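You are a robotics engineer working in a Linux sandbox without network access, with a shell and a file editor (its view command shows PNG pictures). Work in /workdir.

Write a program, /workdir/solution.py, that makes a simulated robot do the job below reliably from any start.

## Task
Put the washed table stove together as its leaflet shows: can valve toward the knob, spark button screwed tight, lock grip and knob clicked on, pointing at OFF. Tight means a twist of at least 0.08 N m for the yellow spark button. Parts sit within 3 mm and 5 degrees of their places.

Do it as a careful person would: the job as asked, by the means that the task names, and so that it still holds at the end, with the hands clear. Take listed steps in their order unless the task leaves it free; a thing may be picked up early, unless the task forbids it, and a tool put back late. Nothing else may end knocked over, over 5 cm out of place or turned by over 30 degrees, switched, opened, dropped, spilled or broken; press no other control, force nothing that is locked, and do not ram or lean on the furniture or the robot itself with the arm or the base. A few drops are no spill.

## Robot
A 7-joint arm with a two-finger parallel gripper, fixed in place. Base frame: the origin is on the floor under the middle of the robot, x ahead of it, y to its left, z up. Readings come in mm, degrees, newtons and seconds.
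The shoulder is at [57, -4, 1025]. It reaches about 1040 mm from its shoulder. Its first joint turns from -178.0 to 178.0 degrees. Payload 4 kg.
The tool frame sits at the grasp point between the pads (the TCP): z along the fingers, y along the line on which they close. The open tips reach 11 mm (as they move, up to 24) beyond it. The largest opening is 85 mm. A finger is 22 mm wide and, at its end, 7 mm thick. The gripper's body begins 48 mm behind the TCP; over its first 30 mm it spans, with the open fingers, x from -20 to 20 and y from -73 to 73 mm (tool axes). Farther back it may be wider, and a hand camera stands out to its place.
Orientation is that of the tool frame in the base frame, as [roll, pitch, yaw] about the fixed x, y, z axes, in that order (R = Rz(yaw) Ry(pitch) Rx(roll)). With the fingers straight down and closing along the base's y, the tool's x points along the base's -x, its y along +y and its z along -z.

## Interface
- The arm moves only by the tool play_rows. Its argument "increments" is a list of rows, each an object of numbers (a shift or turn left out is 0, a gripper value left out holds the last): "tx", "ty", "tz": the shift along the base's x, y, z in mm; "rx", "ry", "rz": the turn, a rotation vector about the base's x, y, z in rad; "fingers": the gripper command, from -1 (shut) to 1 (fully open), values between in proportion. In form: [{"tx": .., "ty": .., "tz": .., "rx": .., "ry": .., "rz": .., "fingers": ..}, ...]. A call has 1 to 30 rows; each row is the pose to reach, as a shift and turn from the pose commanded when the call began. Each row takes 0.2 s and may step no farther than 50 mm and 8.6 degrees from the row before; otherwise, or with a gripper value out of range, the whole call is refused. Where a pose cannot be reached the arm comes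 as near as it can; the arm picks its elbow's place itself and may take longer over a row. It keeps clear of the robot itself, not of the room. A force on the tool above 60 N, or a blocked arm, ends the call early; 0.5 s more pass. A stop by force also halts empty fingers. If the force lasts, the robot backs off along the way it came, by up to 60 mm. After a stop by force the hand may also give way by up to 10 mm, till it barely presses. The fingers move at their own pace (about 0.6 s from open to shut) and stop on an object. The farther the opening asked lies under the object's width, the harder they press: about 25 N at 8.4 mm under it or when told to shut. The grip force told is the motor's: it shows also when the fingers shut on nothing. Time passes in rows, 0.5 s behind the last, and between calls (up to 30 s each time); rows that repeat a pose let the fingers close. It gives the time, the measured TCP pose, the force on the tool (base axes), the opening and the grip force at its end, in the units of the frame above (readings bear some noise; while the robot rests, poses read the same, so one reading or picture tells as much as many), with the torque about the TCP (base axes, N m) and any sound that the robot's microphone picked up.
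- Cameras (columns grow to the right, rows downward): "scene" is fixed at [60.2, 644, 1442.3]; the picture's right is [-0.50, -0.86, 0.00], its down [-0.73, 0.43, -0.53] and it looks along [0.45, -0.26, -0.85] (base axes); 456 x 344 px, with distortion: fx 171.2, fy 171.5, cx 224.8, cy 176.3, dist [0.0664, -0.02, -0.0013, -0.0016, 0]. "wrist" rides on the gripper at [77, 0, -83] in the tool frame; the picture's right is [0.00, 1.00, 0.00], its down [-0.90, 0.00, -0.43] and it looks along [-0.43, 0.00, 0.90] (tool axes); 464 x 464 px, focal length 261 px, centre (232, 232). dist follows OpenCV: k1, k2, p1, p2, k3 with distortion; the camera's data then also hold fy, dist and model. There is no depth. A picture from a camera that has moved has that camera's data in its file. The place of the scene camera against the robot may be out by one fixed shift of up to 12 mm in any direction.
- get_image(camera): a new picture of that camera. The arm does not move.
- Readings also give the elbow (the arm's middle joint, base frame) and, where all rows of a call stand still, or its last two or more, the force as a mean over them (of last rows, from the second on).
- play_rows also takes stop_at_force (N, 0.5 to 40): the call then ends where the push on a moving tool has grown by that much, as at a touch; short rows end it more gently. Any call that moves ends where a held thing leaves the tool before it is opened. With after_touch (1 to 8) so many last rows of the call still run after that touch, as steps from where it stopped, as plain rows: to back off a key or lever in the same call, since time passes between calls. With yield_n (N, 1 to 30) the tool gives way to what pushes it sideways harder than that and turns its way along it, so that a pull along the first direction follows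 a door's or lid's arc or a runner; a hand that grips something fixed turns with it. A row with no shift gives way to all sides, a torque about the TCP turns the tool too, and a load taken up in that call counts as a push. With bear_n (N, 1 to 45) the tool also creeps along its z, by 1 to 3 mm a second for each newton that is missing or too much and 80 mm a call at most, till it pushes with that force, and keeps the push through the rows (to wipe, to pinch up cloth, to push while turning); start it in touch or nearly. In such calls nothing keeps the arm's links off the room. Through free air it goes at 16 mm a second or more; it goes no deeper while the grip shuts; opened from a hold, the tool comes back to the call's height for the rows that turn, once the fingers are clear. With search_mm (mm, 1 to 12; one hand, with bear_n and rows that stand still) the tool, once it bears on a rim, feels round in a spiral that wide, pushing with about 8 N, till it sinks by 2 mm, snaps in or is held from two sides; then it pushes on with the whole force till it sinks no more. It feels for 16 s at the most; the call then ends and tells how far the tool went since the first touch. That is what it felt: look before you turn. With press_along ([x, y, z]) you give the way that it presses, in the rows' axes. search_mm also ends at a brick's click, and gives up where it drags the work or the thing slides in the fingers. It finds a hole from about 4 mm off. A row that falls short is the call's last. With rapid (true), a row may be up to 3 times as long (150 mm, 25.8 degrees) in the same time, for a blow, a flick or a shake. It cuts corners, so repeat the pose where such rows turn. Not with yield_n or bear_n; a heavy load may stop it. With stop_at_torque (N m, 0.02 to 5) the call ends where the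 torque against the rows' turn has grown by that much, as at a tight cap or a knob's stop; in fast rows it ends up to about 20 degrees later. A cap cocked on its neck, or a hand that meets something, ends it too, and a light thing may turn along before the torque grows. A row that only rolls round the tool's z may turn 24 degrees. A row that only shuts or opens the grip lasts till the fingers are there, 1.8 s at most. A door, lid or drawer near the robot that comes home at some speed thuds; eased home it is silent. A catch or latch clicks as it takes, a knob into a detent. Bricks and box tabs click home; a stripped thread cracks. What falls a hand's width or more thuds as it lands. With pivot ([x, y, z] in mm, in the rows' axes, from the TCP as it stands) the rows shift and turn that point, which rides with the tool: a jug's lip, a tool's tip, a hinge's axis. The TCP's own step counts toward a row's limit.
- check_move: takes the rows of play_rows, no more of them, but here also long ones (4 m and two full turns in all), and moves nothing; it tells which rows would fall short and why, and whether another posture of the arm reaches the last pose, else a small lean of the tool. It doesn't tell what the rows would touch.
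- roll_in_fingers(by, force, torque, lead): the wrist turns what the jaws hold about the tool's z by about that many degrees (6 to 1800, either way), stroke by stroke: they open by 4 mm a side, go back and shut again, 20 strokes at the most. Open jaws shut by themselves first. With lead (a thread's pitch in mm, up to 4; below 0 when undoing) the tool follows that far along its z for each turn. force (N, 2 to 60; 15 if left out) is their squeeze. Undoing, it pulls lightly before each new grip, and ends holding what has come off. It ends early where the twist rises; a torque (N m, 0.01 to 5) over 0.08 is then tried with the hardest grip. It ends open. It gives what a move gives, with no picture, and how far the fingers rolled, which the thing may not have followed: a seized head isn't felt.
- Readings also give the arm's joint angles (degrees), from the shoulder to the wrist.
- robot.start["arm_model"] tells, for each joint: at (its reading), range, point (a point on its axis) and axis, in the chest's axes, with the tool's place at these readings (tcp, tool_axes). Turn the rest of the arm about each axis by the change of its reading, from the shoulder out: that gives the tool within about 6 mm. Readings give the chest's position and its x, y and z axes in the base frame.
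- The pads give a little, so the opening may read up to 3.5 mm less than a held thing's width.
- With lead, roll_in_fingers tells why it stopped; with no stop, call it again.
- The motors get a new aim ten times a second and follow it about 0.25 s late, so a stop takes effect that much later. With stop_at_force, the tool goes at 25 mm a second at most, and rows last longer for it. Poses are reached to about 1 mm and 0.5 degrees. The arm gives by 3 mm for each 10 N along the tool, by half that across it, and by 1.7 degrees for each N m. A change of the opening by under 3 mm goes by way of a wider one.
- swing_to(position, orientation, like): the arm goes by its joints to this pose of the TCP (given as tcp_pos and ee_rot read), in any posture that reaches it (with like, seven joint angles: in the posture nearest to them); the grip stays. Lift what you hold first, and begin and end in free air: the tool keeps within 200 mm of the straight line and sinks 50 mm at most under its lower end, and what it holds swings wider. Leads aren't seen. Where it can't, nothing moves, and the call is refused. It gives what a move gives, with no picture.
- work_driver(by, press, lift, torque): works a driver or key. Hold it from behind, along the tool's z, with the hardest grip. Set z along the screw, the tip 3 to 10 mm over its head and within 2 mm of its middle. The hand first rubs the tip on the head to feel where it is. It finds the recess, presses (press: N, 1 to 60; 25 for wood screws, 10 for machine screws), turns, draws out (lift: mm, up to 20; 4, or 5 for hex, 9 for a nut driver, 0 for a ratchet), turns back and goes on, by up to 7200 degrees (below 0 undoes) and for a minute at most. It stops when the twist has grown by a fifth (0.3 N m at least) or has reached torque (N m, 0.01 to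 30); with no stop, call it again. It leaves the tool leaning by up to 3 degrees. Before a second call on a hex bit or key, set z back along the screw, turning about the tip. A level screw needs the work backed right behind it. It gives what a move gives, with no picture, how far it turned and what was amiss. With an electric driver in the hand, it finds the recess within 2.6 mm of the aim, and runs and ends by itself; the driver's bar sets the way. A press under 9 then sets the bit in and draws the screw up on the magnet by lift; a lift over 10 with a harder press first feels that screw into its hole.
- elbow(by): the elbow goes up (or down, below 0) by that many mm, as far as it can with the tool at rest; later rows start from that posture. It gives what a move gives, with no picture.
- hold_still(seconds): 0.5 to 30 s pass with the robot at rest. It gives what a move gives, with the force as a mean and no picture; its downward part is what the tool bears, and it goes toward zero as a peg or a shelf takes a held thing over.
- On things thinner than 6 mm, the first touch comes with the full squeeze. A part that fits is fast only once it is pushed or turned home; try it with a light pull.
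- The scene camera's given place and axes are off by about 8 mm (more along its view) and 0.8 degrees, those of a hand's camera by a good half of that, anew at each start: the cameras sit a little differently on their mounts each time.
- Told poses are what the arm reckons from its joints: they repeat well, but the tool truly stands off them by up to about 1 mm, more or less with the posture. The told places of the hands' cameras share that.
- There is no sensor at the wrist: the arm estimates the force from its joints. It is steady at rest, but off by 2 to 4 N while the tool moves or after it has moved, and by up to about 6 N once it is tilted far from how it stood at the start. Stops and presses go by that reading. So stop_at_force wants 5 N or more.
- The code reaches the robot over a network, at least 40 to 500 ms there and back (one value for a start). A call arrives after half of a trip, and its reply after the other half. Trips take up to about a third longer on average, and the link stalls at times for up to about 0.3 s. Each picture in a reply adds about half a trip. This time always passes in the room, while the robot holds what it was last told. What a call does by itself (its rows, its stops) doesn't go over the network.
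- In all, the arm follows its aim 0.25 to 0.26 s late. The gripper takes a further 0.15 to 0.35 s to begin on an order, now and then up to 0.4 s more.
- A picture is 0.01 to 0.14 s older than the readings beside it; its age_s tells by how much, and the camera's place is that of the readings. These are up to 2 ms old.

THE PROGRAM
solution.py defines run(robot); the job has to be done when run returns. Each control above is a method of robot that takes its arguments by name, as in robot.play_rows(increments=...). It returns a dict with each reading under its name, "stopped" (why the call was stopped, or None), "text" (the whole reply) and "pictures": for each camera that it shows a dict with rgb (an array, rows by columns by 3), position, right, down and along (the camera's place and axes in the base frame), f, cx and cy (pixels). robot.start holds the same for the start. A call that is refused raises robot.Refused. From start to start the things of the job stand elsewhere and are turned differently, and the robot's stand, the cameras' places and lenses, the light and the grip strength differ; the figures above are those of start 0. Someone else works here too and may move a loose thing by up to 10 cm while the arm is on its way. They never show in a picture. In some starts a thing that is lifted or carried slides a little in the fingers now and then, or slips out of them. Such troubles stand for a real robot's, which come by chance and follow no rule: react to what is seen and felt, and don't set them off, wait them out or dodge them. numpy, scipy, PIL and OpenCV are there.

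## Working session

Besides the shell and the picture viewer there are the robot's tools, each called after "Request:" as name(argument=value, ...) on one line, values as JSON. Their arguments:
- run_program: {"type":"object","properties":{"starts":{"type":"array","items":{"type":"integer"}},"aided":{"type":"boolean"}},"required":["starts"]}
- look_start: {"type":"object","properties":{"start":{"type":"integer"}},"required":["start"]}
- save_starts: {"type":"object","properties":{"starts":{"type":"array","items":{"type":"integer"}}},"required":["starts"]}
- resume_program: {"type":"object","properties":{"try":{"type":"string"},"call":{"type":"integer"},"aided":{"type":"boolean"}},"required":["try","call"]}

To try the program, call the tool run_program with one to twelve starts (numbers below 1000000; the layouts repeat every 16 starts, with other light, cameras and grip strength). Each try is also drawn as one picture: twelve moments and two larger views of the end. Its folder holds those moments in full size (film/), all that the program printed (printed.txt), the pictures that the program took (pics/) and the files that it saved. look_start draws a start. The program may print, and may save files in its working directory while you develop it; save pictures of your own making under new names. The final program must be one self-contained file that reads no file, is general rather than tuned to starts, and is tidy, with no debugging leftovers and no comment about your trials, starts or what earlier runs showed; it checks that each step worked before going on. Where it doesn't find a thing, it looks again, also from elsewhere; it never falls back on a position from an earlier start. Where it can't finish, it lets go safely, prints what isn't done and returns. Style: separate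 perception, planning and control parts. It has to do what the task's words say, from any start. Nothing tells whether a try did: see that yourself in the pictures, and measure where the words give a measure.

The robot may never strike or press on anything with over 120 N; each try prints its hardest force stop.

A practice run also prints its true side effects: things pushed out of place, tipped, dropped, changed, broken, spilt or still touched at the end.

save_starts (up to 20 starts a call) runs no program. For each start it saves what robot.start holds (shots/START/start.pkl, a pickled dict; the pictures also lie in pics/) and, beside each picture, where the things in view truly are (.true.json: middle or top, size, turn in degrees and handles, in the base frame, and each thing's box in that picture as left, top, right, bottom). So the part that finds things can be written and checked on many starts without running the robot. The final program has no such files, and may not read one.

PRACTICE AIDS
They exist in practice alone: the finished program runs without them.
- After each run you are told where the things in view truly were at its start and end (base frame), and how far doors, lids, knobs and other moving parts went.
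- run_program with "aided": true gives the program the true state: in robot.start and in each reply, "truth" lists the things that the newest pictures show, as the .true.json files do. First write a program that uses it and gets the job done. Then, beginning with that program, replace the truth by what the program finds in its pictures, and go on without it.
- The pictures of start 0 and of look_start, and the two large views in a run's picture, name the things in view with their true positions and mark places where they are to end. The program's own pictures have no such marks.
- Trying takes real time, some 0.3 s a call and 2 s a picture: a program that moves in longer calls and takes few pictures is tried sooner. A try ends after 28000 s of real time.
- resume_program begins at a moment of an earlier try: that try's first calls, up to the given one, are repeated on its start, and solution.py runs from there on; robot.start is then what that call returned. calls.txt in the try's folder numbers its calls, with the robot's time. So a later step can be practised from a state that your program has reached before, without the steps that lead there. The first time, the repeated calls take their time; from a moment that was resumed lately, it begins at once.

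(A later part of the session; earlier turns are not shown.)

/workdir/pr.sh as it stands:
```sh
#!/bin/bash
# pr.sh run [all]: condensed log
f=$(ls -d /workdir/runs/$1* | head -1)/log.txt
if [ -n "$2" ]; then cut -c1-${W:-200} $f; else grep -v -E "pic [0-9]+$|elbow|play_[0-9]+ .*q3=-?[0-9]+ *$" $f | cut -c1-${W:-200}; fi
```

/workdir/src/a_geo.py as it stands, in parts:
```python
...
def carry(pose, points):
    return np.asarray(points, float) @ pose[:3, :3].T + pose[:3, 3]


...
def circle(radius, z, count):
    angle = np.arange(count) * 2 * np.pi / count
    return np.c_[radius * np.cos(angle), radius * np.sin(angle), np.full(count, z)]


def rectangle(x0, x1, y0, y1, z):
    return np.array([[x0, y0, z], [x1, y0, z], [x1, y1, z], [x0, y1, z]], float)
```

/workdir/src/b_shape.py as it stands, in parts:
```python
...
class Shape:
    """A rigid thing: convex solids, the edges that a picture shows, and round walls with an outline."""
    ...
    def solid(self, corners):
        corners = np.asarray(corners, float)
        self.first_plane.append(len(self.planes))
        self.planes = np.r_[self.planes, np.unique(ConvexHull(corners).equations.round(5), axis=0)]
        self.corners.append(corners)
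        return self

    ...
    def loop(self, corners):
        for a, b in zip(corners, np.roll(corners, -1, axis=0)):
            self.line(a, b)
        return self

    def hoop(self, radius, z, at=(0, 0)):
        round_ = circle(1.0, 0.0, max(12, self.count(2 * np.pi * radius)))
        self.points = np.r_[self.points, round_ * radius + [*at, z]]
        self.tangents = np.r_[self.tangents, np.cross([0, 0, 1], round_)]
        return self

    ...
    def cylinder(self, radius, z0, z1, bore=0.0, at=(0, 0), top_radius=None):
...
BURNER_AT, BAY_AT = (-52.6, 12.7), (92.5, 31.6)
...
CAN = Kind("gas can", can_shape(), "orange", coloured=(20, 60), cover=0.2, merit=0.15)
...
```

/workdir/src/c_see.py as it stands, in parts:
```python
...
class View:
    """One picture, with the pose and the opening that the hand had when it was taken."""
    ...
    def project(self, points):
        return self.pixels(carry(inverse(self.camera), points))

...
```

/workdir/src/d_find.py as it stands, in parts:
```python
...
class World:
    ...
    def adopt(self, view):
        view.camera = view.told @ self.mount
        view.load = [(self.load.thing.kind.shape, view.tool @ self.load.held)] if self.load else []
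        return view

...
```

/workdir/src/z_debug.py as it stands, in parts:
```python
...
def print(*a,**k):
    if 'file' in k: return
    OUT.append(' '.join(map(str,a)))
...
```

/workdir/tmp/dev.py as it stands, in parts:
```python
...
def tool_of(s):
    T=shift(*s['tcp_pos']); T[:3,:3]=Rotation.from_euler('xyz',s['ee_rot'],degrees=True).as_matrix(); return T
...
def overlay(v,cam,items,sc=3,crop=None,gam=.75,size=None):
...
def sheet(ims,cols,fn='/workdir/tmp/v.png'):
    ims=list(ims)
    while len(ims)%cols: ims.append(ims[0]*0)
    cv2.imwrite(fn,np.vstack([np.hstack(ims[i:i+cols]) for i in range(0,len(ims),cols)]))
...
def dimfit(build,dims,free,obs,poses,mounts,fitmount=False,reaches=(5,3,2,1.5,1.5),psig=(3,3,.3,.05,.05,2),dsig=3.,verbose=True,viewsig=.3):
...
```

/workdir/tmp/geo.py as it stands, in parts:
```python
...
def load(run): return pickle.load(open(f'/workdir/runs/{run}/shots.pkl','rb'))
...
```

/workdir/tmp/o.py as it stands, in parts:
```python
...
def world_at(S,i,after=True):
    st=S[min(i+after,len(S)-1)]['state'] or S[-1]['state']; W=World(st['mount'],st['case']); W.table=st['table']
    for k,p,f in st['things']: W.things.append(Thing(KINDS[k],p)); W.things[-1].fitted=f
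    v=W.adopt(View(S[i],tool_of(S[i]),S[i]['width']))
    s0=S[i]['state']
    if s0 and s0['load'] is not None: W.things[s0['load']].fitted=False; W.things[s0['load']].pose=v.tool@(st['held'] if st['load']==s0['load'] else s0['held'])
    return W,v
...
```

```bash
cd /workdir && for s in 1 2 3; do echo "== $s"; tail -42 runs/016_start$s/log.txt | cut -c1-190 | grep -v -E '^\s+(File|raise|self|job|\^|~|if )'; done; ls runs runs/016_start1; cat runs/016_start1/printed.txt | tail -20
```

```text
== 1
 #34 swing t=82 z=926.3 F=[-0.1 -0.2 -1.6] w=85.1/0.1 q3=-2  
 #35 pic 16
   RECOVER True [194.9 832.4 748.5]
PLAN drip pan 0.68 tilt 30 width 79 drop 0 
 #36 play_8 t=86 z=899.5 F=[-1.4 -2.  -2.3] w=85.1/0.0 q3=15  
 #37 pic 17
   refit drip pan True 0.82 [-0.2 -0.3  0.   0.   0.   0. ] err [-1.1 -1.  -0.5] tilt 0
 #38 play_6 t=89 z=783.9 F=[-0.5 -0.5 -1.6] w=85.1/0.0 q3=13  
 #39 pic 18
   refit drip pan True 0.84 [0.4 0.  0.  0.  0.  0. ] err [-0.8 -0.6 -0.5] tilt 0
 #40 play_2 t=91 z=778.9 F=[-0.9 -2.2 -1.4] w=85.1/0.0 q3=13  
 #41 play_5 t=93 z=759.5 F=[-1.7 -2.  -0.8] w=85.1/0.1 q3=12  
 #42 play_3 t=95 z=761.0 F=[ 0.7 -0.1  1. ] w=80.1/37.3 q3=13  
 #43 pic 19
   refit drip pan True 0.78 [ 0.5  1.1  0.   0.1 -0.1  0.2] err [-0.2 -0.6 -0.5] tilt 0
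   held off [ 0.3 -0.   1.5  0.2  0.3 -0.2]
 #44 play_9 t=99 z=904.8 F=[-0.7 -1.  -2.6] w=80.1/38.0 q3=13  
 #45 play_20 t=104 z=906.3 F=[-1.  -0.6 -2.4] w=29.3/0.0 q3=39 stopped in row 20: the held thing left the tool; the command 
Traceback (most recent call last):
<run_path>.Trouble: stopped in row 20: the held thing left the tool; the commanded pose is now the measured one

 #46 pic 20
 #47 pic 21
 #48 play_4 t=107 z=921.7 F=[ 0.5 -1.  -3.3] w=0.0/27.9 q3=39  
 #49 swing t=110 z=921.6 F=[ 0.  -1.6 -2.2] w=0.0/28.3 q3=1  
 #50 play_23 t=115 z=945.0 F=[-0.1 -0.6 -1.7] w=0.0/28.5 q3=-14  
 #51 pic 22
 #52 play_14 t=120 z=950.7 F=[ 0.   0.1 -1.6] w=0.0/29.0 q3=-45  
 #53 swing t=123 z=951.1 F=[-1.7  0.6 -2.9] w=0.0/28.1 q3=-2  
 #54 pic 23
cpu 13.54100968
== 2
 #23 pic 11
 #24 play_6 t=53 z=1002.7 F=[0.6 4.3 0.8] w=85.2/0.1 q3=-20  
 #25 pic 12
mount [-0.9 -0.9 -3.2 -0.  -0.  -0.1] case [341.8 558.9 739.7   0.    0.  -48.2] missing []
STEP 0 calls 25
PLAN drip pan 0.21 tilt 15 width 79 drop 0 
 #26 swing t=62 z=1002.4 F=[0.5 3.9 2.3] w=85.2/0.0 q3=-2  
 #27 play_7 t=64 z=897.9 F=[-1.1  1.9  0.6] w=85.2/0.1 q3=2  
 #28 pic 13
   refit drip pan True 0.83 [ 0.6 -0.3  0.   0.   0.   0.1] err [ 0.3  0.4 -0.4] tilt 0
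 #29 play_6 t=67 z=783.0 F=[-1.   1.1  1.1] w=85.2/0.1 q3=2  
 #30 pic 14
   refit drip pan True 0.82 [-0.   0.2  0.   0.   0.  -0.1] err [ 0.4  0.5 -0.4] tilt 0
 #31 play_2 t=68 z=777.2 F=[0.1 1.3 2.5] w=85.2/0.0 q3=2  
 #32 play_5 t=70 z=758.7 F=[-0.2  0.7  3.2] w=85.2/0.0 q3=2  
 #33 play_3 t=72 z=759.9 F=[-1.   0.4  4.3] w=80.0/24.2 q3=2  
 #34 pic 15
   refit drip pan True 0.85 [ 0.4  0.6  0.   0.2 -0.   0.2] err [ 1.2  0.6 -0.4] tilt 0
   held off [-0.3  0.4  1.   0.   0.3 -0.1]
 #35 play_9 t=75 z=906.4 F=[1.8 0.7 0.5] w=18.8/1.9 q3=2 stopped in row 9: the held thing left the tool; the commande {'heard': 'thud'}
Traceback (most recent call last):
<run_path>.Trouble: stopped in row 9: the held thing left the tool; the commanded pose is now the measured one

 #36 pic 16
 #37 pic 17
 #38 play_4 t=77 z=920.7 F=[-0.9  1.  -1. ] w=0.0/19.2 q3=2  
 #39 play_8 t=80 z=952.3 F=[0.5 1.4 0.2] w=0.0/19.2 q3=12  
 #40 pic 18
 #41 play_12 t=83 z=941.9 F=[0.3 5.2 2.3] w=0.0/19.1 q3=-18  
 #42 pic 19
cpu 13.386165259
== 3
 #92 pic 33
   refit stove case True 0.83 [ 0.  0.  0.  0.  0. -0.] err [-0.3  1.1  2.4] tilt 0
   refit burner cap True 0.79 [-0.6 -0.3 -0.  -0.  -0.  -0. ] err [-0.2  0.5 -0.5] tilt 0
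   rests [-0.6 -0.3 -0.  -0.  -0.  -0. ] [0.7 0. ] []
STEP 3 calls 92
PLAN wind ring 0.34 tilt 5 width 2.6 drop 4 
 #93 play_21 t=198 z=909.9 F=[1.7 0.1 1.1] w=22.1/0.2 q3=19  
 #94 pic 34
   refit wind ring True 0.87 [ 0.3 -0.3  0.   0.   0.   0. ] err [ 0.5  0.4 -0.5] tilt 0
 #95 play_6 t=201 z=803.1 F=[1.9 1.5 0. ] w=22.1/0.1 q3=18  
 #96 pic 35
   refit wind ring True 0.67 [-0.2 -0.3  0.   0.   0.   0. ] err [ 0.1  0.3 -0.5] tilt 0
 #97 play_2 t=203 z=797.2 F=[ 1.  -0.6 -0.1] w=22.1/0.0 q3=18  
 #98 play_5 t=205 z=778.2 F=[ 2.7  0.  -0.5] w=22.1/0.0 q3=18  
 #99 play_3 t=206 z=778.6 F=[ 2.1 -0.8 -0.6] w=4.4/19.4 q3=18  
 #100 pic 36
   refit wind ring True 0.61 [ 0.  -0.2 -0.   0.   0.  -0. ] err [ 0.1  0.2 -0.5] tilt 0
   held off [ 0.1 -0.2 -0.1 -0.1 -0.2 -0.1]
 #101 play_9 t=209 z=870.1 F=[2.4 0.5 0.4] w=0.0/16.8 q3=18 stopped in row 8: the held thing left the tool; the commande 
Traceback (most recent call last):
<run_path>.Trouble: stopped in row 8: the held thing left the tool; the commanded pose is now the measured one

 #102 pic 37
 #103 pic 38
 #104 play_6 t=213 z=919.8 F=[ 0.4 -0.2 -0.6] w=0.0/16.9 q3=18  
 #105 play_29 t=219 z=954.2 F=[-0.4  0.6  1.2] w=0.0/17.0 q3=6  
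 #106 pic 39
 #107 play_14 t=223 z=942.4 F=[-0.7 -0.3 -0.1] w=0.0/17.1 q3=-28  
 #108 swing t=226 z=941.6 F=[ 0.2 -0.8  0.4] w=0.0/17.4 q3=-2  
 #109 pic 40
cpu 17.805068460999998
runs:
002_start8
003_start8
004_start8
005_start0
006_start0
006_start1
007_start2
007_start3
007_start4
007_start5
007_start6
007_start7
007_start8
008_start10
008_start11
008_start12
008_start13
008_start14
008_start15
008_start9
009_start8
010_start8
011_start8
012_start8
013_start8
014_start8
015_start8
016_start1
016_start2
016_start3
016_start4

runs/016_start1:
calls.txt
film
film.png
log.txt
pics
printed.txt
shots.pkl
solution.py
states.pkl
EXC drip pan <run_path>.Trouble: stopped in row 20: the held thing left the tool; the commanded pose is now the measured one
```

```bash
cd /workdir && cat tmp/dev.py tmp/o.py; cat tmp/tab.py; python tmp/tab.py | head -80
```

```text
import pickle,sys,os,glob
for f in ('a_geo','b_shape','c_see','d_find','e_arm','f_plan'): exec(open(f'/workdir/src/{f}.py').read())
np.set_printoptions(precision=2,suppress=True,linewidth=200)
def tool_of(s):
    T=shift(*s['tcp_pos']); T[:3,:3]=Rotation.from_euler('xyz',s['ee_rot'],degrees=True).as_matrix(); return T
def loadv(run):
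    V=[]
    for s in pickle.load(open(f'/workdir/runs/{run}/shots.pkl','rb')):
        v=View(s,tool_of(s),s['width']); v.tag=s.get('tag'); v.truth=s.get('truth'); V.append(v)
    return V
def tpose(v,name,i=0):
    t=[t for t in v.truth if name in t['name']][i]; return flat(t['centre'][0],t['centre'][1],740,t['yaw'])
def overlay(v,cam,items,sc=3,crop=None,gam=.75,size=None):
    P=[Trace(v,cam,s,p,[],2).pixels for s,p in items]; A=np.concatenate(P)
    if not len(A): A=np.array([[0.,0],[463,463]])
    if crop is None:
        c=(A.min(0)+A.max(0))/2; r=(A.max(0)-A.min(0)).max()/2+10
    else: c=np.array(crop[:2]);r=crop[2]
    if size: sc=size/(2*r)
    n=int(size or 2*r*sc); M=np.array([[sc,0,-(c[0]-r)*sc],[0,sc,-(c[1]-r)*sc]])
    im=cv2.warpAffine((255*(v.colour[:,:,::-1]/255)**gam).astype(np.uint8),M,(n,n),flags=cv2.INTER_CUBIC)
    for q in A: cv2.circle(im,tuple(((M@[*q,1])*16).astype(int).tolist()),14,(0,255,0),-1,cv2.LINE_AA,4)
    return im
def sheet(ims,cols,fn='/workdir/tmp/v.png'):
    ims=list(ims)
    while len(ims)%cols: ims.append(ims[0]*0)
    cv2.imwrite(fn,np.vstack([np.hstack(ims[i:i+cols]) for i in range(0,len(ims),cols)]))
class Frozen:
    "keeps the sample counts of a shape builder fixed while its dimensions change"
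    def __init__(s,build,d):
        s.build=build; s.counts=[]; old=Shape.count
        def rec(self,l): n=old(self,l); s.counts.append(n); return n
        Shape.count=rec; s.full=build(d); Shape.count=old
    def __call__(s,d):
        it=iter(s.counts); old=Shape.count,Shape.solid
        Shape.count=lambda self,l: next(it); Shape.solid=lambda self,c: self
        r=s.build(d); Shape.count,Shape.solid=old; return r
def dimfit(build,dims,free,obs,poses,mounts,fitmount=False,reaches=(5,3,2,1.5,1.5),psig=(3,3,.3,.05,.05,2),dsig=3.,verbose=True,viewsig=.3):
    "obs: (view,pose key,mount key)"
    dims=dict(dims); pk=list(poses); mk=list(mounts) if fitmount else []; poses=dict(poses); mounts=dict(mounts)
    sig=np.r_[[dsig]*len(free),np.tile(psig,len(pk)),np.tile([5,5,5,.6,.6,.6],len(mk)),[viewsig]*3*len(obs)]; x=np.zeros(len(sig))
    def un(x):
        d=dict(dims); d.update({k:dims[k]+x[i] for i,k in enumerate(free)}); o=len(free)
        P={k:poses[k]@twist(x[o+6*i:o+6*i+6]) for i,k in enumerate(pk)}; o+=6*len(pk)
        M=dict(mounts); M.update({k:mounts[k]@twist(x[o+6*i:o+6*i+6]) for i,k in enumerate(mk)}); o+=6*len(mk)
        return d,P,M,[shift(*x[o+3*i:o+3*i+3])@v.told@M[m] for i,(v,p,m) in enumerate(obs)]
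    for r in reaches:
        d,P,M,C=un(x); F=Frozen(build,d)
        T=[Trace(v,c,F.full,P[p],[],r+1) for (v,p,m),c in zip(obs,C)]
        eyes=[(inverse(P[p])@c)[:3,3] for (v,p,m),c in zip(obs,C)]
        def off(x,sh=None):
            d,P,M,C=un(x); sh=sh or F(d)
            return np.concatenate([t.offsets(inverse(c)@P[p],sh.edges_from(e)[0][t.keep]) for t,(v,p,m),c,e in zip(T,obs,C,eyes)])
        J=np.array([off(x+.02*e,None if i<len(free) else F.full)/.02 for i,e in enumerate(np.eye(len(x)))]).T
        dx=np.zeros(len(x)); sp=np.cumsum([len(t.points) for t in T])[:-1]
        for it in range(8):
            e=J@dx; pw=[t.peaks(a,r/2) for t,a in zip(T,np.split(e,sp))]; y=np.concatenate([a for a,b in pw]); w=np.concatenate([b for a,b in pw])
            w=w/(1+((y-e)/(r/3))**2)**2/.5**2
            Hs=J.T@(J*w[:,None])+np.diag(1/sig**2); dx=np.linalg.solve(Hs,J.T@(w*y)-x/sig**2)
        x=x+dx
    d,P,M,C=un(x); sd=np.sqrt(np.diag(np.linalg.inv(Hs)))
    if verbose:
        print('rms',np.sqrt((w*(y-e)**2).sum()/w.sum()),'n',len(y),'inl',np.mean(abs(y-e)<.6))
        print(' '.join(f'{k}={d[k]:.2f}({sd[i]:.2f})' for i,k in enumerate(free)))
        for k in pk: print(k,P[k][:3,3],rotation_vector(P[k]))
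        for k in mk: print('mount',k,M[k][:3,3],rotation_vector(M[k]))
    return d,P,M,C
def rect(v,cam,plane,r,size=450,grid=10,gam=.75):
    g=(np.arange(size)+.5)/size*2*r-r; X,Y=np.meshgrid(g,-g)
    px=v.pixels(carry(inverse(cam)@plane,np.stack([X,Y,X*0],-1))).astype(np.float32)
    im=cv2.remap((255*(v.colour[:,:,::-1]/255)**gam).astype(np.uint8),px[...,0],px[...,1],cv2.INTER_CUBIC)
    for a in np.arange(-(r//grid)*grid,r,grid):
        for b in np.arange(-(r//grid)*grid,r,grid):
            cv2.circle(im,(int((a+r)/2/r*size),int((r-b)/2/r*size)),3 if a==0 and b==0 else 1,(0,0,255),-1)
    return im
def side(cam,p):
    d=p-cam[:3,3]; return shift(*p)@turn(z=np.degrees(np.arctan2(d[1],d[0]))-90)@turn(x=90)

def survey(n): return loadv(glob.glob(f'/workdir/runs/00[678]_start{n}')[0].split('/')[-1])
KEY={'pan':PAN,'burner head':HEAD,'burner cap':CAP,'wind ring':RING,'pot support':SUPPORT,'cradle':CRADLE,'gas can':CAN,'can cover':COVER,'battery':BATTERY,'spark':BUTTON,'lock grip':LOCK,'gas knob':KNOB,'stove case':CASE,'drying':STAND}
def truths(V):
    out=[]
    for v in V:
        for t in v.truth:
            for k,K in KEY.items():
                if k in t['name'] and not any(K is K2 and np.linalg.norm(np.subtract(t['centre'],t2['centre']))<5 for K2,t2 in out): out.append((K,t))
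    return out
KINDS={k.name:k for k in KEY.values()}
def world_of(n):
    m,c,th,corner,room=pickle.load(open('/workdir/tmp/worlds.pkl','rb'))[n]
    W=World(m,c); W.things=[Thing(KINDS[k],p) for k,p in th]; W.corner,W.room=corner,room
    return W,Planner(Arm(pickle.load(open(f'/workdir/shots/{n}/start.pkl','rb'))),W)
# o.py run idx,idx,.. cols size [cx,cy,r] : believed state AFTER the picture was used, laid over it
from dev import *
def world_at(S,i,after=True):
    st=S[min(i+after,len(S)-1)]['state'] or S[-1]['state']; W=World(st['mount'],st['case']); W.table=st['table']
    for k,p,f in st['things']: W.things.append(Thing(KINDS[k],p)); W.things[-1].fitted=f
    v=W.adopt(View(S[i],tool_of(S[i]),S[i]['width']))
    s0=S[i]['state']
    if s0 and s0['load'] is not None: W.things[s0['load']].fitted=False; W.things[s0['load']].pose=v.tool@(st['held'] if st['load']==s0['load'] else s0['held'])
    return W,v
if __name__=='__main__':
    S=pickle.load(open(glob.glob(f'/workdir/runs/{sys.argv[1]}*')[0]+'/shots.pkl','rb')); size=int(sys.argv[4]); ims=[]
    cx,cy,r=map(float,sys.argv[5].split(',')) if len(sys.argv)>5 else (232,232,232)
    for i in map(int,sys.argv[2].split(',')):
        W,v=world_at(S,i); sc=size/(2*r); M=np.array([[sc,0,-(cx-r)*sc],[0,sc,-(cy-r)*sc]])
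        im=cv2.warpAffine((255*(v.colour[:,:,::-1]/255)**.6).astype(np.uint8),M,(size,size),flags=cv2.INTER_CUBIC)
        for k,t in enumerate(W.all_but()):
            for q in Trace(v,v.camera,t.kind.shape,t.pose,W.hiders(t.middle,t),1).pixels:
                cv2.circle(im,tuple(((M@[*q,1])*16).astype(int).tolist()),16,[(255,255,0),(0,255,0),(255,0,255)][0 if k==0 else 1+(t.kind is SUPPORT)],-1,cv2.LINE_AA,4)
        cv2.putText(im,f"{i} {S[i]['tag']}",(5,16),0,0.5,(0,255,255),1); ims.append(im)
    sheet(ims,int(sys.argv[3]))
import json,numpy as np
from collections import defaultdict
D=defaultdict(list)
for i in range(16):
    t=json.load(open(f'shots/{i}/pics/000_scene.true.json'))['things']
    c=[x for x in t if x['name']=='red stove case'][0]
    a=np.radians(c['yaw']);R=np.array([[np.cos(a),np.sin(a)],[-np.sin(a),np.cos(a)]])
    print(i,c['centre'],c['yaw'],len(t), 'robot in stove frame',(R@(np.array([57,0])-c['centre'][:2])).round())
    for x in t:
        if x is c: continue
        p=R@(np.array(x['centre'][:2])-c['centre'][:2])
        D[x['name']].append((i,int(p[0]),int(p[1]),x['centre'][2],int((x['yaw']-c['yaw']+180)%360-180),x['tilt'],x['size'],int(np.hypot(x['centre'][0]-57,x['centre'][1])),{k:v for k,v in x.items() if k not in('name','centre','size','yaw','tilt','foot_top_z','box')}))
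for k,v in D.items():
    print(k)
    for r in v: print('   ',*r)
0 [446.0, 595.0, 777.0] -48.0 16 robot in stove frame [ 182. -687.]
1 [320.0, 587.0, 777.0] -44.0 16 robot in stove frame [ 219. -605.]
2 [341.0, 558.0, 777.0] -48.0 16 robot in stove frame [ 225. -584.]
3 [450.0, 584.0, 777.0] -44.0 16 robot in stove frame [ 123. -693.]
4 [504.0, 512.0, 777.0] -48.0 16 robot in stove frame [  81. -675.]
5 [500.0, 500.0, 777.0] -45.0 16 robot in stove frame [  40. -667.]
6 [281.0, 534.0, 777.0] -44.0 16 robot in stove frame [ 210. -540.]
7 [365.0, 571.0, 777.0] -48.0 16 robot in stove frame [ 218. -611.]
8 [323.0, 489.0, 777.0] -43.0 16 robot in stove frame [ 139. -539.]
9 [333.0, 548.0, 777.0] -40.0 16 robot in stove frame [ 141. -597.]
10 [409.0, 402.0, 777.0] -45.0 16 robot in stove frame [  35. -533.]
11 [427.0, 560.0, 777.0] -48.0 16 robot in stove frame [ 169. -650.]
12 [402.0, 563.0, 777.0] -47.0 16 robot in stove frame [ 176. -636.]
13 [407.0, 624.0, 777.0] -39.0 16 robot in stove frame [ 121. -705.]
14 [287.0, 587.0, 777.0] -47.0 16 robot in stove frame [ 272. -569.]
15 [451.0, 512.0, 777.0] -40.0 16 robot in stove frame [  27. -645.]
steel drip pan
    0 -268 -8 749.0 9 0 [172.0, 172.0, 18.0] 814 {}
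    1 -312 9 749.0 0 0 [172.0, 172.0, 18.0] 812 {}
    2 -261 0 749.0 -1 0 [172.0, 172.0, 18.0] 759 {}
    3 -273 90 749.0 174 0 [172.0, 172.0, 18.0] 878 {}
    4 -271 -2 749.0 2 0 [172.0, 172.0, 18.0] 759 {}
    5 -282 33 749.0 3 0 [172.0, 172.0, 18.0] 771 {}
    6 -300 10 749.0 75 0 [172.0, 172.0, 18.0] 750 {}
    7 -293 22 749.0 -3 0 [172.0, 172.0, 18.0] 814 {}
    8 -278 19 749.0 3 0 [172.0, 172.0, 18.0] 697 {}
    9 -265 67 749.0 -11 0 [172.0, 172.0, 18.0] 779 {}
    10 -333 0 749.0 84 0 [172.0, 172.0, 18.0] 648 {}
    11 -282 43 749.0 -94 0 [172.0, 172.0, 18.0] 826 {}
    12 -282 28 749.0 0 0 [172.0, 172.0, 18.0] 807 {}
    13 -287 53 749.0 -14 0 [172.0, 172.0, 18.0] 861 {}
    14 -295 3 749.0 -65 0 [172.0, 172.0, 18.0] 806 {}
    15 -287 47 749.0 86 0 [172.0, 172.0, 18.0] 760 {}
grey burner head
    0 -365 -172 757.0 104 50 [54.0, 54.0, 34.0] 751 {}
    1 -380 -132 757.0 43 50 [54.0, 54.0, 34.0] 762 {}
    2 -349 -249 757.0 146 0 [54.0, 54.0, 34.0] 664 {}
    3 -352 -218 757.0 94 0 [54.0, 54.0, 34.0] 672 {}
    4 -314 -192 762.0 171 0 [54.0, 54.0, 34.0] 623 {}
    5 -376 -143 757.0 95 50 [54.0, 54.0, 34.0] 669 {}
    6 -306 -206 757.0 -148 0 [54.0, 54.0, 34.0] 614 {}
    7 -330 -144 762.0 -68 0 [54.0, 54.0, 34.0] 720 {}
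    8 -37 -178 757.0 -1 0 [54.0, 54.0, 34.0] 401 {}
    9 -336 -205 757.0 159 0 [54.0, 54.0, 34.0] 617 {}
    10 -351 -166 762.0 25 0 [54.0, 54.0, 34.0] 533 {}
    11 -333 -234 757.0 -112 0 [54.0, 54.0, 34.0] 651 {}
    12 -331 -180 762.0 17 0 [54.0, 54.0, 34.0] 682 {}
    13 -351 -157 757.0 169 50 [54.0, 54.0, 34.0] 723 {}
    14 -349 -230 757.0 0 0 [54.0, 54.0, 34.0] 708 {}
    15 -368 -87 757.0 13 50 [54.0, 54.0, 34.0] 684 {}
brass burner cap
    0 -119 -201 748.0 -99 0 [52.0, 52.0, 16.0] 571 {}
    1 -105 -210 748.0 87 0 [52.0, 52.0, 16.0] 510 {}
    2 -27 -169 748.0 17 0 [52.0, 52.0, 16.0] 485 {}
    3 -104 -187 748.0 29 0 [52.0, 52.0, 16.0] 554 {}
    4 -200 -243 748.0 -66 0 [52.0, 52.0, 16.0] 515 {}
    5 -86 -187 748.0 101 0 [52.0, 52.0, 16.0] 496 {}
    6 37 -187 748.0 -127 0 [52.0, 52.0, 16.0] 392 {}
    7 -132 -183 748.0 103 0 [52.0, 52.0, 16.0] 553 {}
    8 -111 -183 748.0 -2 0 [52.0, 52.0, 16.0] 435 {}
    9 -110 -186 748.0 -63 0 [52.0, 52.0, 16.0] 481 {}
    10 -129 -177 748.0 -1 0 [52.0, 52.0, 16.0] 391 {}
    11 -107 -200 748.0 29 0 [52.0, 52.0, 16.0] 527 {}
    12 -76 -229 748.0 -43 0 [52.0, 52.0, 16.0] 478 {}
    13 -118 -238 748.0 -67 0 [52.0, 52.0, 16.0] 524 {}
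    14 -81 -227 748.0 -9 0 [52.0, 52.0, 16.0] 492 {}
    15 69 -216 748.0 53 0 [52.0, 52.0, 16.0] 430 {}
black wind ring
    0 -212 -192 753.0 3 0 [88.0, 88.0, 26.0] 632 {}
    1 -242 -206 753.0 -4 0 [88.0, 88.0, 26.0] 609 {}
    2 -214 -225 753.0 -128 0 [88.0, 88.0, 26.0] 566 {}
    3 -232 -89 753.0 -21 0 [88.0, 88.0, 26.0] 700 {}
    4 -225 -152 753.0 3 0 [88.0, 88.0, 26.0] 606 {}
    5 -231 -172 753.0 0 0 [88.0, 88.0, 26.0] 564 {}
    6 -75 -219 753.0 -97 0 [88.0, 88.0, 26.0] 429 {}
    7 -226 -206 753.0 -2 0 [88.0, 88.0, 26.0] 601 {}
    8 -205 -200 753.0 83 0 [88.0, 88.0, 26.0] 483 {}
    9 -209 -176 753.0 -3 0 [88.0, 88.0, 26.0] 547 {}
    10 -228 -163 753.0 -2 0 [88.0, 88.0, 26.0] 454 {}
    11 -229 -163 753.0 -103 0 [88.0, 88.0, 26.0] 628 {}
```

View /workdir/runs/016_start4/film.png

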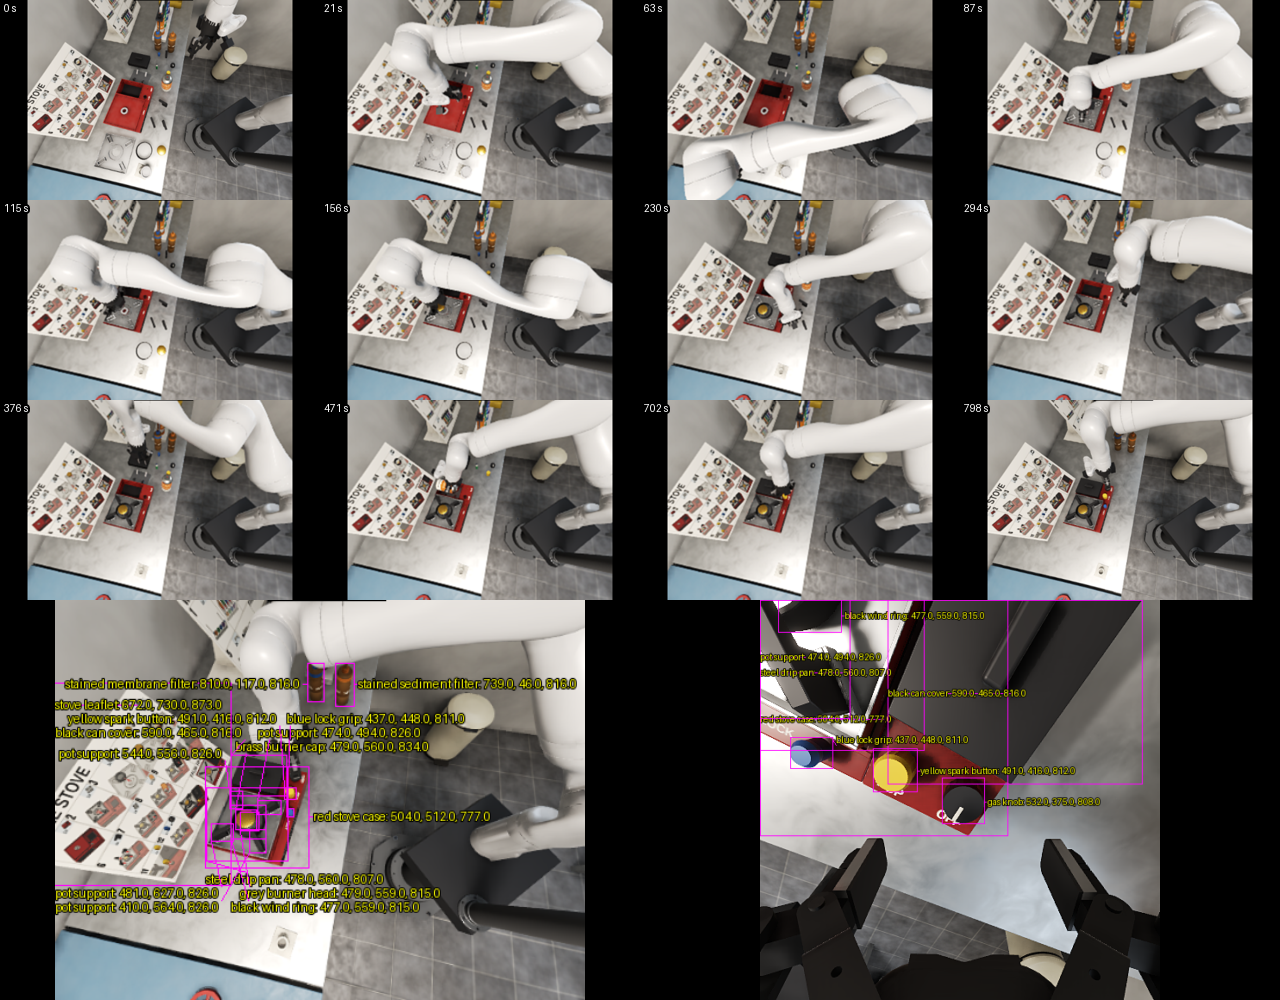

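```bash
cd /workdir && cat tmp/show.py; W=170 ./pr.sh 016_start4 | awk '/^STEP 8/,/^STEP 11/' | head -150
```

```text
import sys,pickle,cv2,numpy as np
# show.py run idx,idx,... scale cols [x0,y0,x1,y1]
S=pickle.load(open(sys.argv[1]+'/shots.pkl','rb'))
idx=[int(x) for x in sys.argv[2].split(',')] if sys.argv[2]!='all' else range(len(S))
sc=float(sys.argv[3]); cols=int(sys.argv[4])
ims=[]
for i in idx:
    im=S[i]['rgb'][:,:,::-1]
    if len(sys.argv)>5:
        x0,y0,x1,y1=map(int,sys.argv[5].split(',')); im=im[y0:y1,x0:x1]
    im=cv2.resize(im,None,fx=sc,fy=sc,interpolation=cv2.INTER_CUBIC if sc>=1 else cv2.INTER_AREA)
    if len(sys.argv)>6: im=(255*(im/255.)**float(sys.argv[6])).astype(np.uint8)
    cv2.putText(im,f"{i} {S[i].get('tag','')}",(5,16),0,0.5,(0,255,255),1)
    ims.append(im)
while len(ims)%cols: ims.append(ims[0]*0)
cv2.imwrite('/workdir/tmp/v.png',np.vstack([np.hstack(ims[i:i+cols]) for i in range(0,len(ims),cols)]))
STEP 8 calls 197
PLAN can cradle 1.19 tilt 5 width 12 drop 8 
 #200 swing t=379 z=908.3 F=[ 0.6 -1.8 -0.5] w=30.0/0.2 q3=1  
   refit can cradle True 0.87 [-0.3 -0.6  0.   0.   0.   0.2] err [-0.   0.3 -0.5] tilt 0
   refit can cradle True 0.89 [ 0.2  0.1  0.   0.   0.  -0.2] err [-0.3  0.4 -0.5] tilt 0
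   refit can cradle True 0.85 [ 0.  -0.6  0.  -0.1  0.   0.1] err [ 0.2  0.8 -0.5] tilt 0
   held off [ 0.1 -0.6 -0.   0.2  0.1 -0.2]
   slid [ 0.1  0.   0.  -0.1  0.2 -0. ] 0.82 0.83
   shown 282
   refit stove case True 0.73 [-0.3 -0.4  0.   0.   0.  -0. ] err [0.1 0.2 2.8] tilt 0
   slid [ 0.  -0.   0.  -0.  -0.2  0. ] 0.78 0.8
   shown 482
   refit stove case True 0.77 [-0.2 -0.4  0.   0.   0.  -0. ] err [0.2 0.1 2.8] tilt 0
   slid [-0.   0.   0.  -0.1  0.2 -0. ] 0.68 0.67
   HOP (0, 0) False [ 0.1 -0.2 -0.5  0.3  0.2  0.2] -0.1
   refit stove case True 0.82 [-0.1 -0.3  0.   0.   0.   0. ] err [0.3 0.2 2.8] tilt 0
   refit can cradle True 0.79 [-0.9  0.7 -0.1  0.1  0.2 -0.3] err [ 0. -0. -0.] tilt 0
   rests [-0.9  0.7 -0.1  0.1  0.2 -0.3] [1.1 0.3] []
STEP 9 calls 220
PLAN gas can 0.8 tilt 70 width 65 drop 10 
   refit gas can True 0.76 [-0.1  0.4  0.   0.   0.   0. ] err [ 0.   0.2 -0.4] tilt 0
   refit gas can True 0.85 [-0.3 -0.3  0.   0.   0.   0. ] err [-0.4  0.2 -0.4] tilt 0
   refit gas can True 0.62 [-0.2  0.6  0.   0.   0.   0. ] err [-0.1  0.7 -0.4] tilt 0
   held off [0.4 0.5 0.  0.1 0.1 0.1]
   slid [-0.7 -0.2 -1.2  0.1 -0.1 -0.2] 0.74 0.74
   shown 34
   refit stove case True 0.65 [-0.  0.  0.  0.  0.  0.] err [0.3 0.2 2.8] tilt 0
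   slid [-3.5 -0.1 -1.1 -0.   0.1 -0. ] 0.89 0.89
   shown 137
   refit stove case False 0.28 [0. 0. 0. 0. 0. 0.] err [0.3 0.2 2.8] tilt 0
 #236 play_30 t=450 z=835.8 F=[-0.8 -4.  -0.3] w=63.6/34.8 q3=-14 stopped in row 13: the force on the tool changed by as much  
   slid [-0.7  0.1 -0.4 -0.  -0.1  0.1] 0.88 0.88
   HOP (0, 0) True [-31.9   0.5   0.6  -0.    0.2  -0. ] 31.9
 #239 play_30 t=455 z=843.3 F=[-0.6 -3.3 -0.5] w=63.6/34.4 q3=-14 stopped in row 8: the force on the tool changed by as much a 
   slid [ 0.2 -0.   0.   0.  -0.1 -0.1] 0.86 0.89
   HOP (1.2, 0) True [-39.   -0.2  -0.7  -0.1  -0.2   0.1] 39.4
 #242 play_30 t=460 z=833.2 F=[-0.9 -3.9  0.3] w=63.6/34.8 q3=-14 stopped in row 15: the force on the tool changed by as much  
   slid [ 0.2  0.   0.  -0.  -0.2  0. ] 0.87 0.88
   HOP (-1.2, 0) True [-28.7  -0.5   2.3  -0.   -0.4   0. ] 29.6
 #245 play_30 t=465 z=842.9 F=[-0.4 -2.2 -0.1] w=63.6/34.7 q3=-14 stopped in row 9: the force on the tool changed by as much a 
   slid [ 0.2  0.  -0.   0.   0.3 -0. ] 0.88 0.87
   HOP (0, 1.1) True [-39.7   0.7  -0.6   0.    0.6  -0. ] 39.7
 #248 play_30 t=471 z=835.2 F=[ 0.8 -3.5  1.4] w=63.6/35.1 q3=-13 stopped in row 15: the force on the tool changed by as much  
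   slid [-0.1 -0.  -0.   0.   0.2 -0.1] 0.84 0.87
   HOP (0, -1.1) True [-31.9  -0.4   0.9  -0.1   0.6   0.1] 32.0
 #251 play_30 t=477 z=835.7 F=[ 1.4 -1.6  0. ] w=63.6/34.5 q3=-14 stopped in row 14: the force on the tool changed by as much  
   slid [-0.   0.   0.  -0.  -0.2  0.1] 0.88 0.88
   HOP (1.2, 1.1) True [-32.1   0.7  -0.7  -0.    0.3  -0.2] 32.2
 #254 play_30 t=483 z=834.2 F=[-1.  -3.9  2.2] w=63.6/34.5 q3=-13 stopped in row 14: the force on the tool changed by as much  
   slid [-0.1  0.   0.  -0.  -0.2  0. ] 0.85 0.88
   HOP (-1.2, -1.1) True [-30.9  -0.4   2.4   0.    0.6   0.1] 31.0
 #257 play_30 t=488 z=835.8 F=[ 0.4 -0.4  2.1] w=63.6/33.8 q3=-13 stopped in row 14: the force on the tool changed by as much  
   slid [-0.1 -0.   0.   0.   0.  -0.1] 0.87 0.88
   HOP (1.2, -1.1) True [-31.9  -0.5  -0.6  -0.1   0.1   0.3] 32.0
 #260 play_30 t=494 z=834.9 F=[-0.8 -3.6  1.1] w=63.6/34.6 q3=-12 stopped in row 14: the force on the tool changed by as much  
   slid [ 0.   0.  -0.  -0.   0.1  0. ] 0.87 0.87
   HOP (-1.2, 1.1) True [-31.9   2.    0.1   0.4   0.9   0.2] 32.1
 #263 play_30 t=498 z=845.0 F=[ 0.1 -2.7 -0.4] w=63.6/34.8 q3=-13 stopped in row 6: the force on the tool changed by as much a 
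   slid [-0.3  0.   0.   0.   0.  -0. ] 0.88 0.88
   HOP (2.4, 0) True [-40.9   0.8  -1.3   0.3  -0.   -0.2] 41.0
   slid [ 0.2 -0.   0.   0.  -0.2 -0.1] 0.84 0.85
   HOP (-2.4, 0) False [-0.3  0.2  2.6 -0.3 -0.2  0.2] 0.8
   refit stove case True 0.84 [0.1 0.1 0.  0.  0.  0. ] err [0.5 0.2 2.8] tilt 0
   refit gas can True 0.88 [ 0.1  1.5 -1.7  0.9 -0.1 -0. ] err [-0.3 -0.1  0.9] tilt 90
   rests [ 0.1  1.5 -1.7  0.9 -0.1 -0. ] [1.7 0.9] []
STEP 10 calls 271
PLAN can cover 0.25 tilt 20 width 12 drop 0 
   refit can cover True 0.83 [ 0.6  0.1  0.   0.   0.  -0.2] err [ 0.  -0.1  0.4] tilt 0
   refit can cover True 0.75 [0.3 0.1 0.  0.  0.  0.2] err [ 0.3 -0.2  0.4] tilt 0
   refit can cover True 0.8 [-0.1  0.  -0.  -0.   0.   0. ] err [ 0.2 -0.1 -0.6] tilt 0
   held off [-0.2  0.3 -0.4  0.1 -0.3 -0.2]
   slid [-0.1  0.  -0.  -0.1 -0.1  0. ] 0.8 0.81
   shown 42
   refit stove case True 0.58 [ 0. -0.  0.  0.  0.  0.] err [0.5 0.2 2.8] tilt 0
   slid [ 0.  -0.   0.   0.  -0.1 -0. ] 0.81 0.83
   shown 69
   refit stove case True 0.65 [-0.  0.  0.  0.  0.  0.] err [0.5 0.2 2.8] tilt 0
   slid [ 0.   0.   0.  -0.1  0.1  0. ] 0.81 0.81
   HOP (0, 0) False [-0.6 -0.4 -2.6 -0.2  0.1  0. ] -2.3
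   refit stove case False 0.25 [0. 0. 0. 0. 0. 0.] err [0.5 0.2 2.8] tilt 0
   refit can cover True 0.62 [ 0.9 -0.  -0.1 -0.  -0.3 -0. ] err [ 0.6 -1.5  4.3] tilt 0
   rests [ 0.9 -0.  -0.1 -0.  -0.3 -0. ] [0.7 0.3] []
STEP 11 calls 291
```

```bash
cd /workdir && awk '/^STEP 9/,/^STEP 11/' runs/016_start4/log.txt | grep -E "pic|slid|HOP" | head -24 | cut -c1-100; cd tmp && OMP_NUM_THREADS=1 timeout 100 python o.py 016_start4 76,77,78,79,80,90 3 430 && echo ok
```

```text
 #223 pic 77
 #225 pic 78
 #229 pic 79
 #232 pic 80
   slid [-0.7 -0.2 -1.2  0.1 -0.1 -0.2] 0.74 0.74
 #234 pic 81
   slid [-3.5 -0.1 -1.1 -0.   0.1 -0. ] 0.89 0.89
 #237 pic 82
   slid [-0.7  0.1 -0.4 -0.  -0.1  0.1] 0.88 0.88
   HOP (0, 0) True [-31.9   0.5   0.6  -0.    0.2  -0. ] 31.9
 #240 pic 83
   slid [ 0.2 -0.   0.   0.  -0.1 -0.1] 0.86 0.89
   HOP (1.2, 0) True [-39.   -0.2  -0.7  -0.1  -0.2   0.1] 39.4
 #243 pic 84
   slid [ 0.2  0.   0.  -0.  -0.2  0. ] 0.87 0.88
   HOP (-1.2, 0) True [-28.7  -0.5   2.3  -0.   -0.4   0. ] 29.6
 #246 pic 85
   slid [ 0.2  0.  -0.   0.   0.3 -0. ] 0.88 0.87
   HOP (0, 1.1) True [-39.7   0.7  -0.6   0.    0.6  -0. ] 39.7
 #249 pic 86
   slid [-0.1 -0.  -0.   0.   0.2 -0.1] 0.84 0.87
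   HOP (0, -1.1) True [-31.9  -0.4   0.9  -0.1   0.6   0.1] 32.0
 #252 pic 87
   slid [-0.   0.   0.  -0.  -0.2  0.1] 0.88 0.88
ok
```

```bash
cd /workdir/tmp && OMP_NUM_THREADS=1 timeout 100 python o.py 016_start4 78,79,80,81,82,93 3 430 && echo ok
```

```text
ok
```

View /workdir/tmp/v.png

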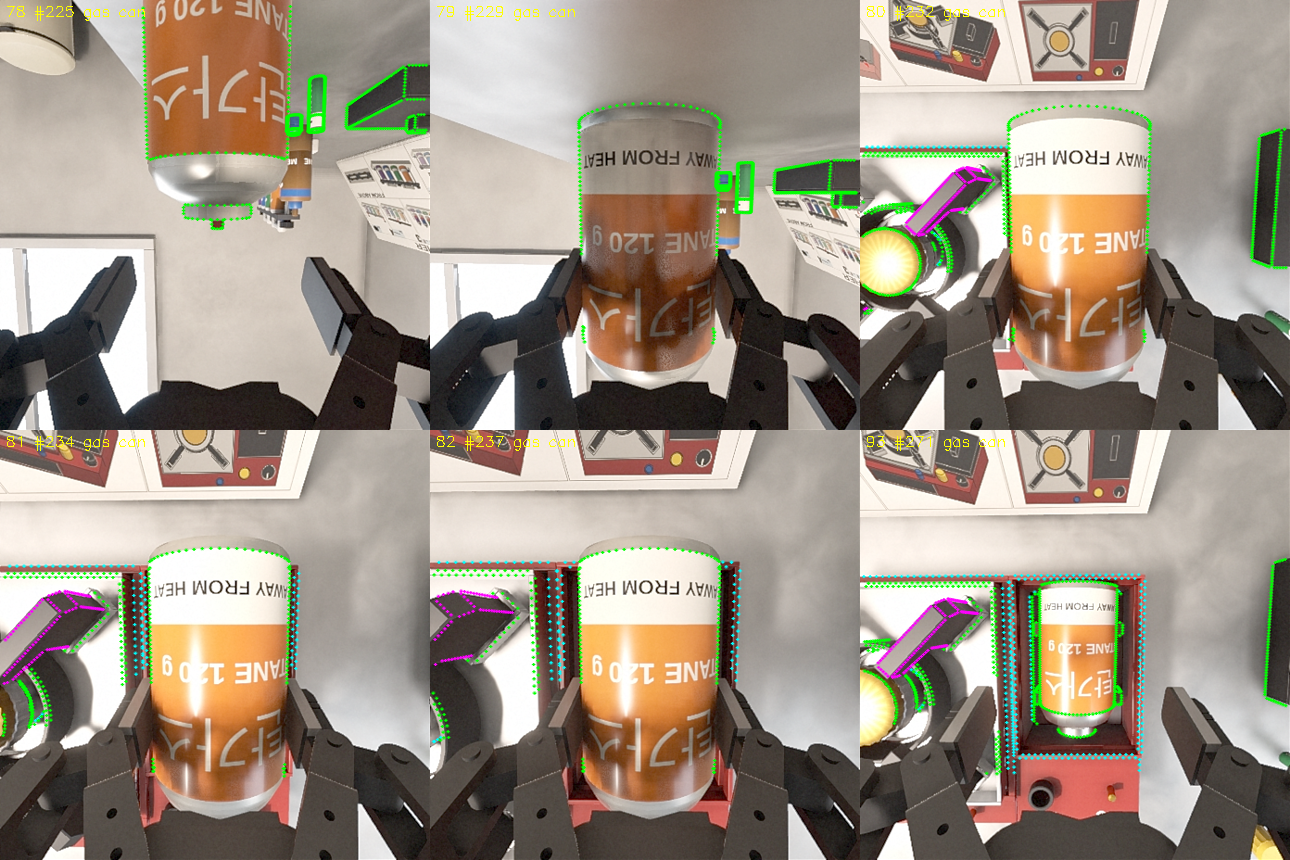

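```bash
cd /workdir/tmp && cat > t10.py <<'E'
from o import *
S=pickle.load(open('/workdir/runs/016_start4/shots.pkl','rb'))
def build(d):
    can = Shape().cylinder(d['r'], 0, d['top']).cylinder(16.5, 117.6, 123.6).cylinder(2.8, 123.6, 129.5).hoop(d['r'],d['a']).hoop(d['r'],d['b'])
    return can.solid(np.r_[circle(32.5, 98, 16), circle(31.5, 107, 16), circle(25, 115, 16), circle(16, 118, 16)])
W,v=world_at(S,79,False); can=[t for t in W.things if t.kind is CAN][0]
V=[View(S[i],tool_of(S[i]),S[i]['width']) for i in list(range(1,13))+[77,78,79] if 'dist' not in S[i]]
dimfit(build,dict(r=32.6,top=98.4,a=4,b=22),['r','top','a','b'],[(v,0,0) for v in V],{0:can.pose},{0:W.mount},psig=(2,2,.05,.02,.02,.01),reaches=(3,2,1.5,1.5))
# ledge of the bay
ims=[]
for i in (1,2,3,4,5):
    v=W.adopt(View(S[i],tool_of(S[i]),S[i]['width']))
    c=v.project(carry(W.case.pose,(*BAY_AT,55)))
    sh=Shape(spacing=6).loop(rectangle(45.7,139.3,-36.2,99.5,54)); sh.solid(np.r_[rectangle(0,1,0,1,0),rectangle(0,1,0,1,1)])
    ims.append(overlay(v,v.camera,[(sh,W.case.pose)],crop=(*c,110),size=600,gam=.55))
sheet(ims[1:],2)
E
OMP_NUM_THREADS=1 timeout 200 python t10.py; python - <<'E'
import json
t=json.load(open('/workdir/shots/0/pics/000_scene.true.json')); print(t.keys()); 
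import collections
C=collections.Counter()
for i in range(16):
    for x in json.load(open(f'/workdir/shots/{i}/pics/000_scene.true.json'))['things']: C[x['name'],x['tilt'],tuple(x['size'])]+=1
for k,v in sorted(C.items()): print(k,v)
E
```

```text
rms 0.203992041401886 n 1320 inl 0.8621212121212121
r=32.77(0.04) top=98.46(0.07) a=4.39(0.07) b=20.27(0.08)
0 [498.99 252.76 739.92] [ -0.02  -0.01 -47.63]
dict_keys(['time_s', 'things'])
('black can cover', 0, (97.0, 140.0, 45.0)) 16
('black wind ring', 0, (88.0, 88.0, 26.0)) 16
('blue lock grip', 0, (20.0, 20.0, 25.0)) 16
('brass burner cap', 0, (52.0, 52.0, 16.0)) 16
('gas knob', 0, (34.0, 34.0, 19.0)) 16
('green battery', 0, (14.0, 14.0, 50.0)) 16
('grey burner head', 0, (54.0, 54.0, 34.0)) 11
('grey burner head', 50, (54.0, 54.0, 34.0)) 5
('grey can cradle', 0, (90.0, 132.0, 28.0)) 16
('orange gas can', 0, (65.0, 65.0, 130.0)) 16
('pot support', 0, (58.0, 12.0, 48.0)) 64
('red stove case', 0, (290.0, 210.0, 74.0)) 16
('steel drip pan', 0, (172.0, 172.0, 18.0)) 16
('yellow spark button', 0, (28.0, 28.0, 27.0)) 16
```

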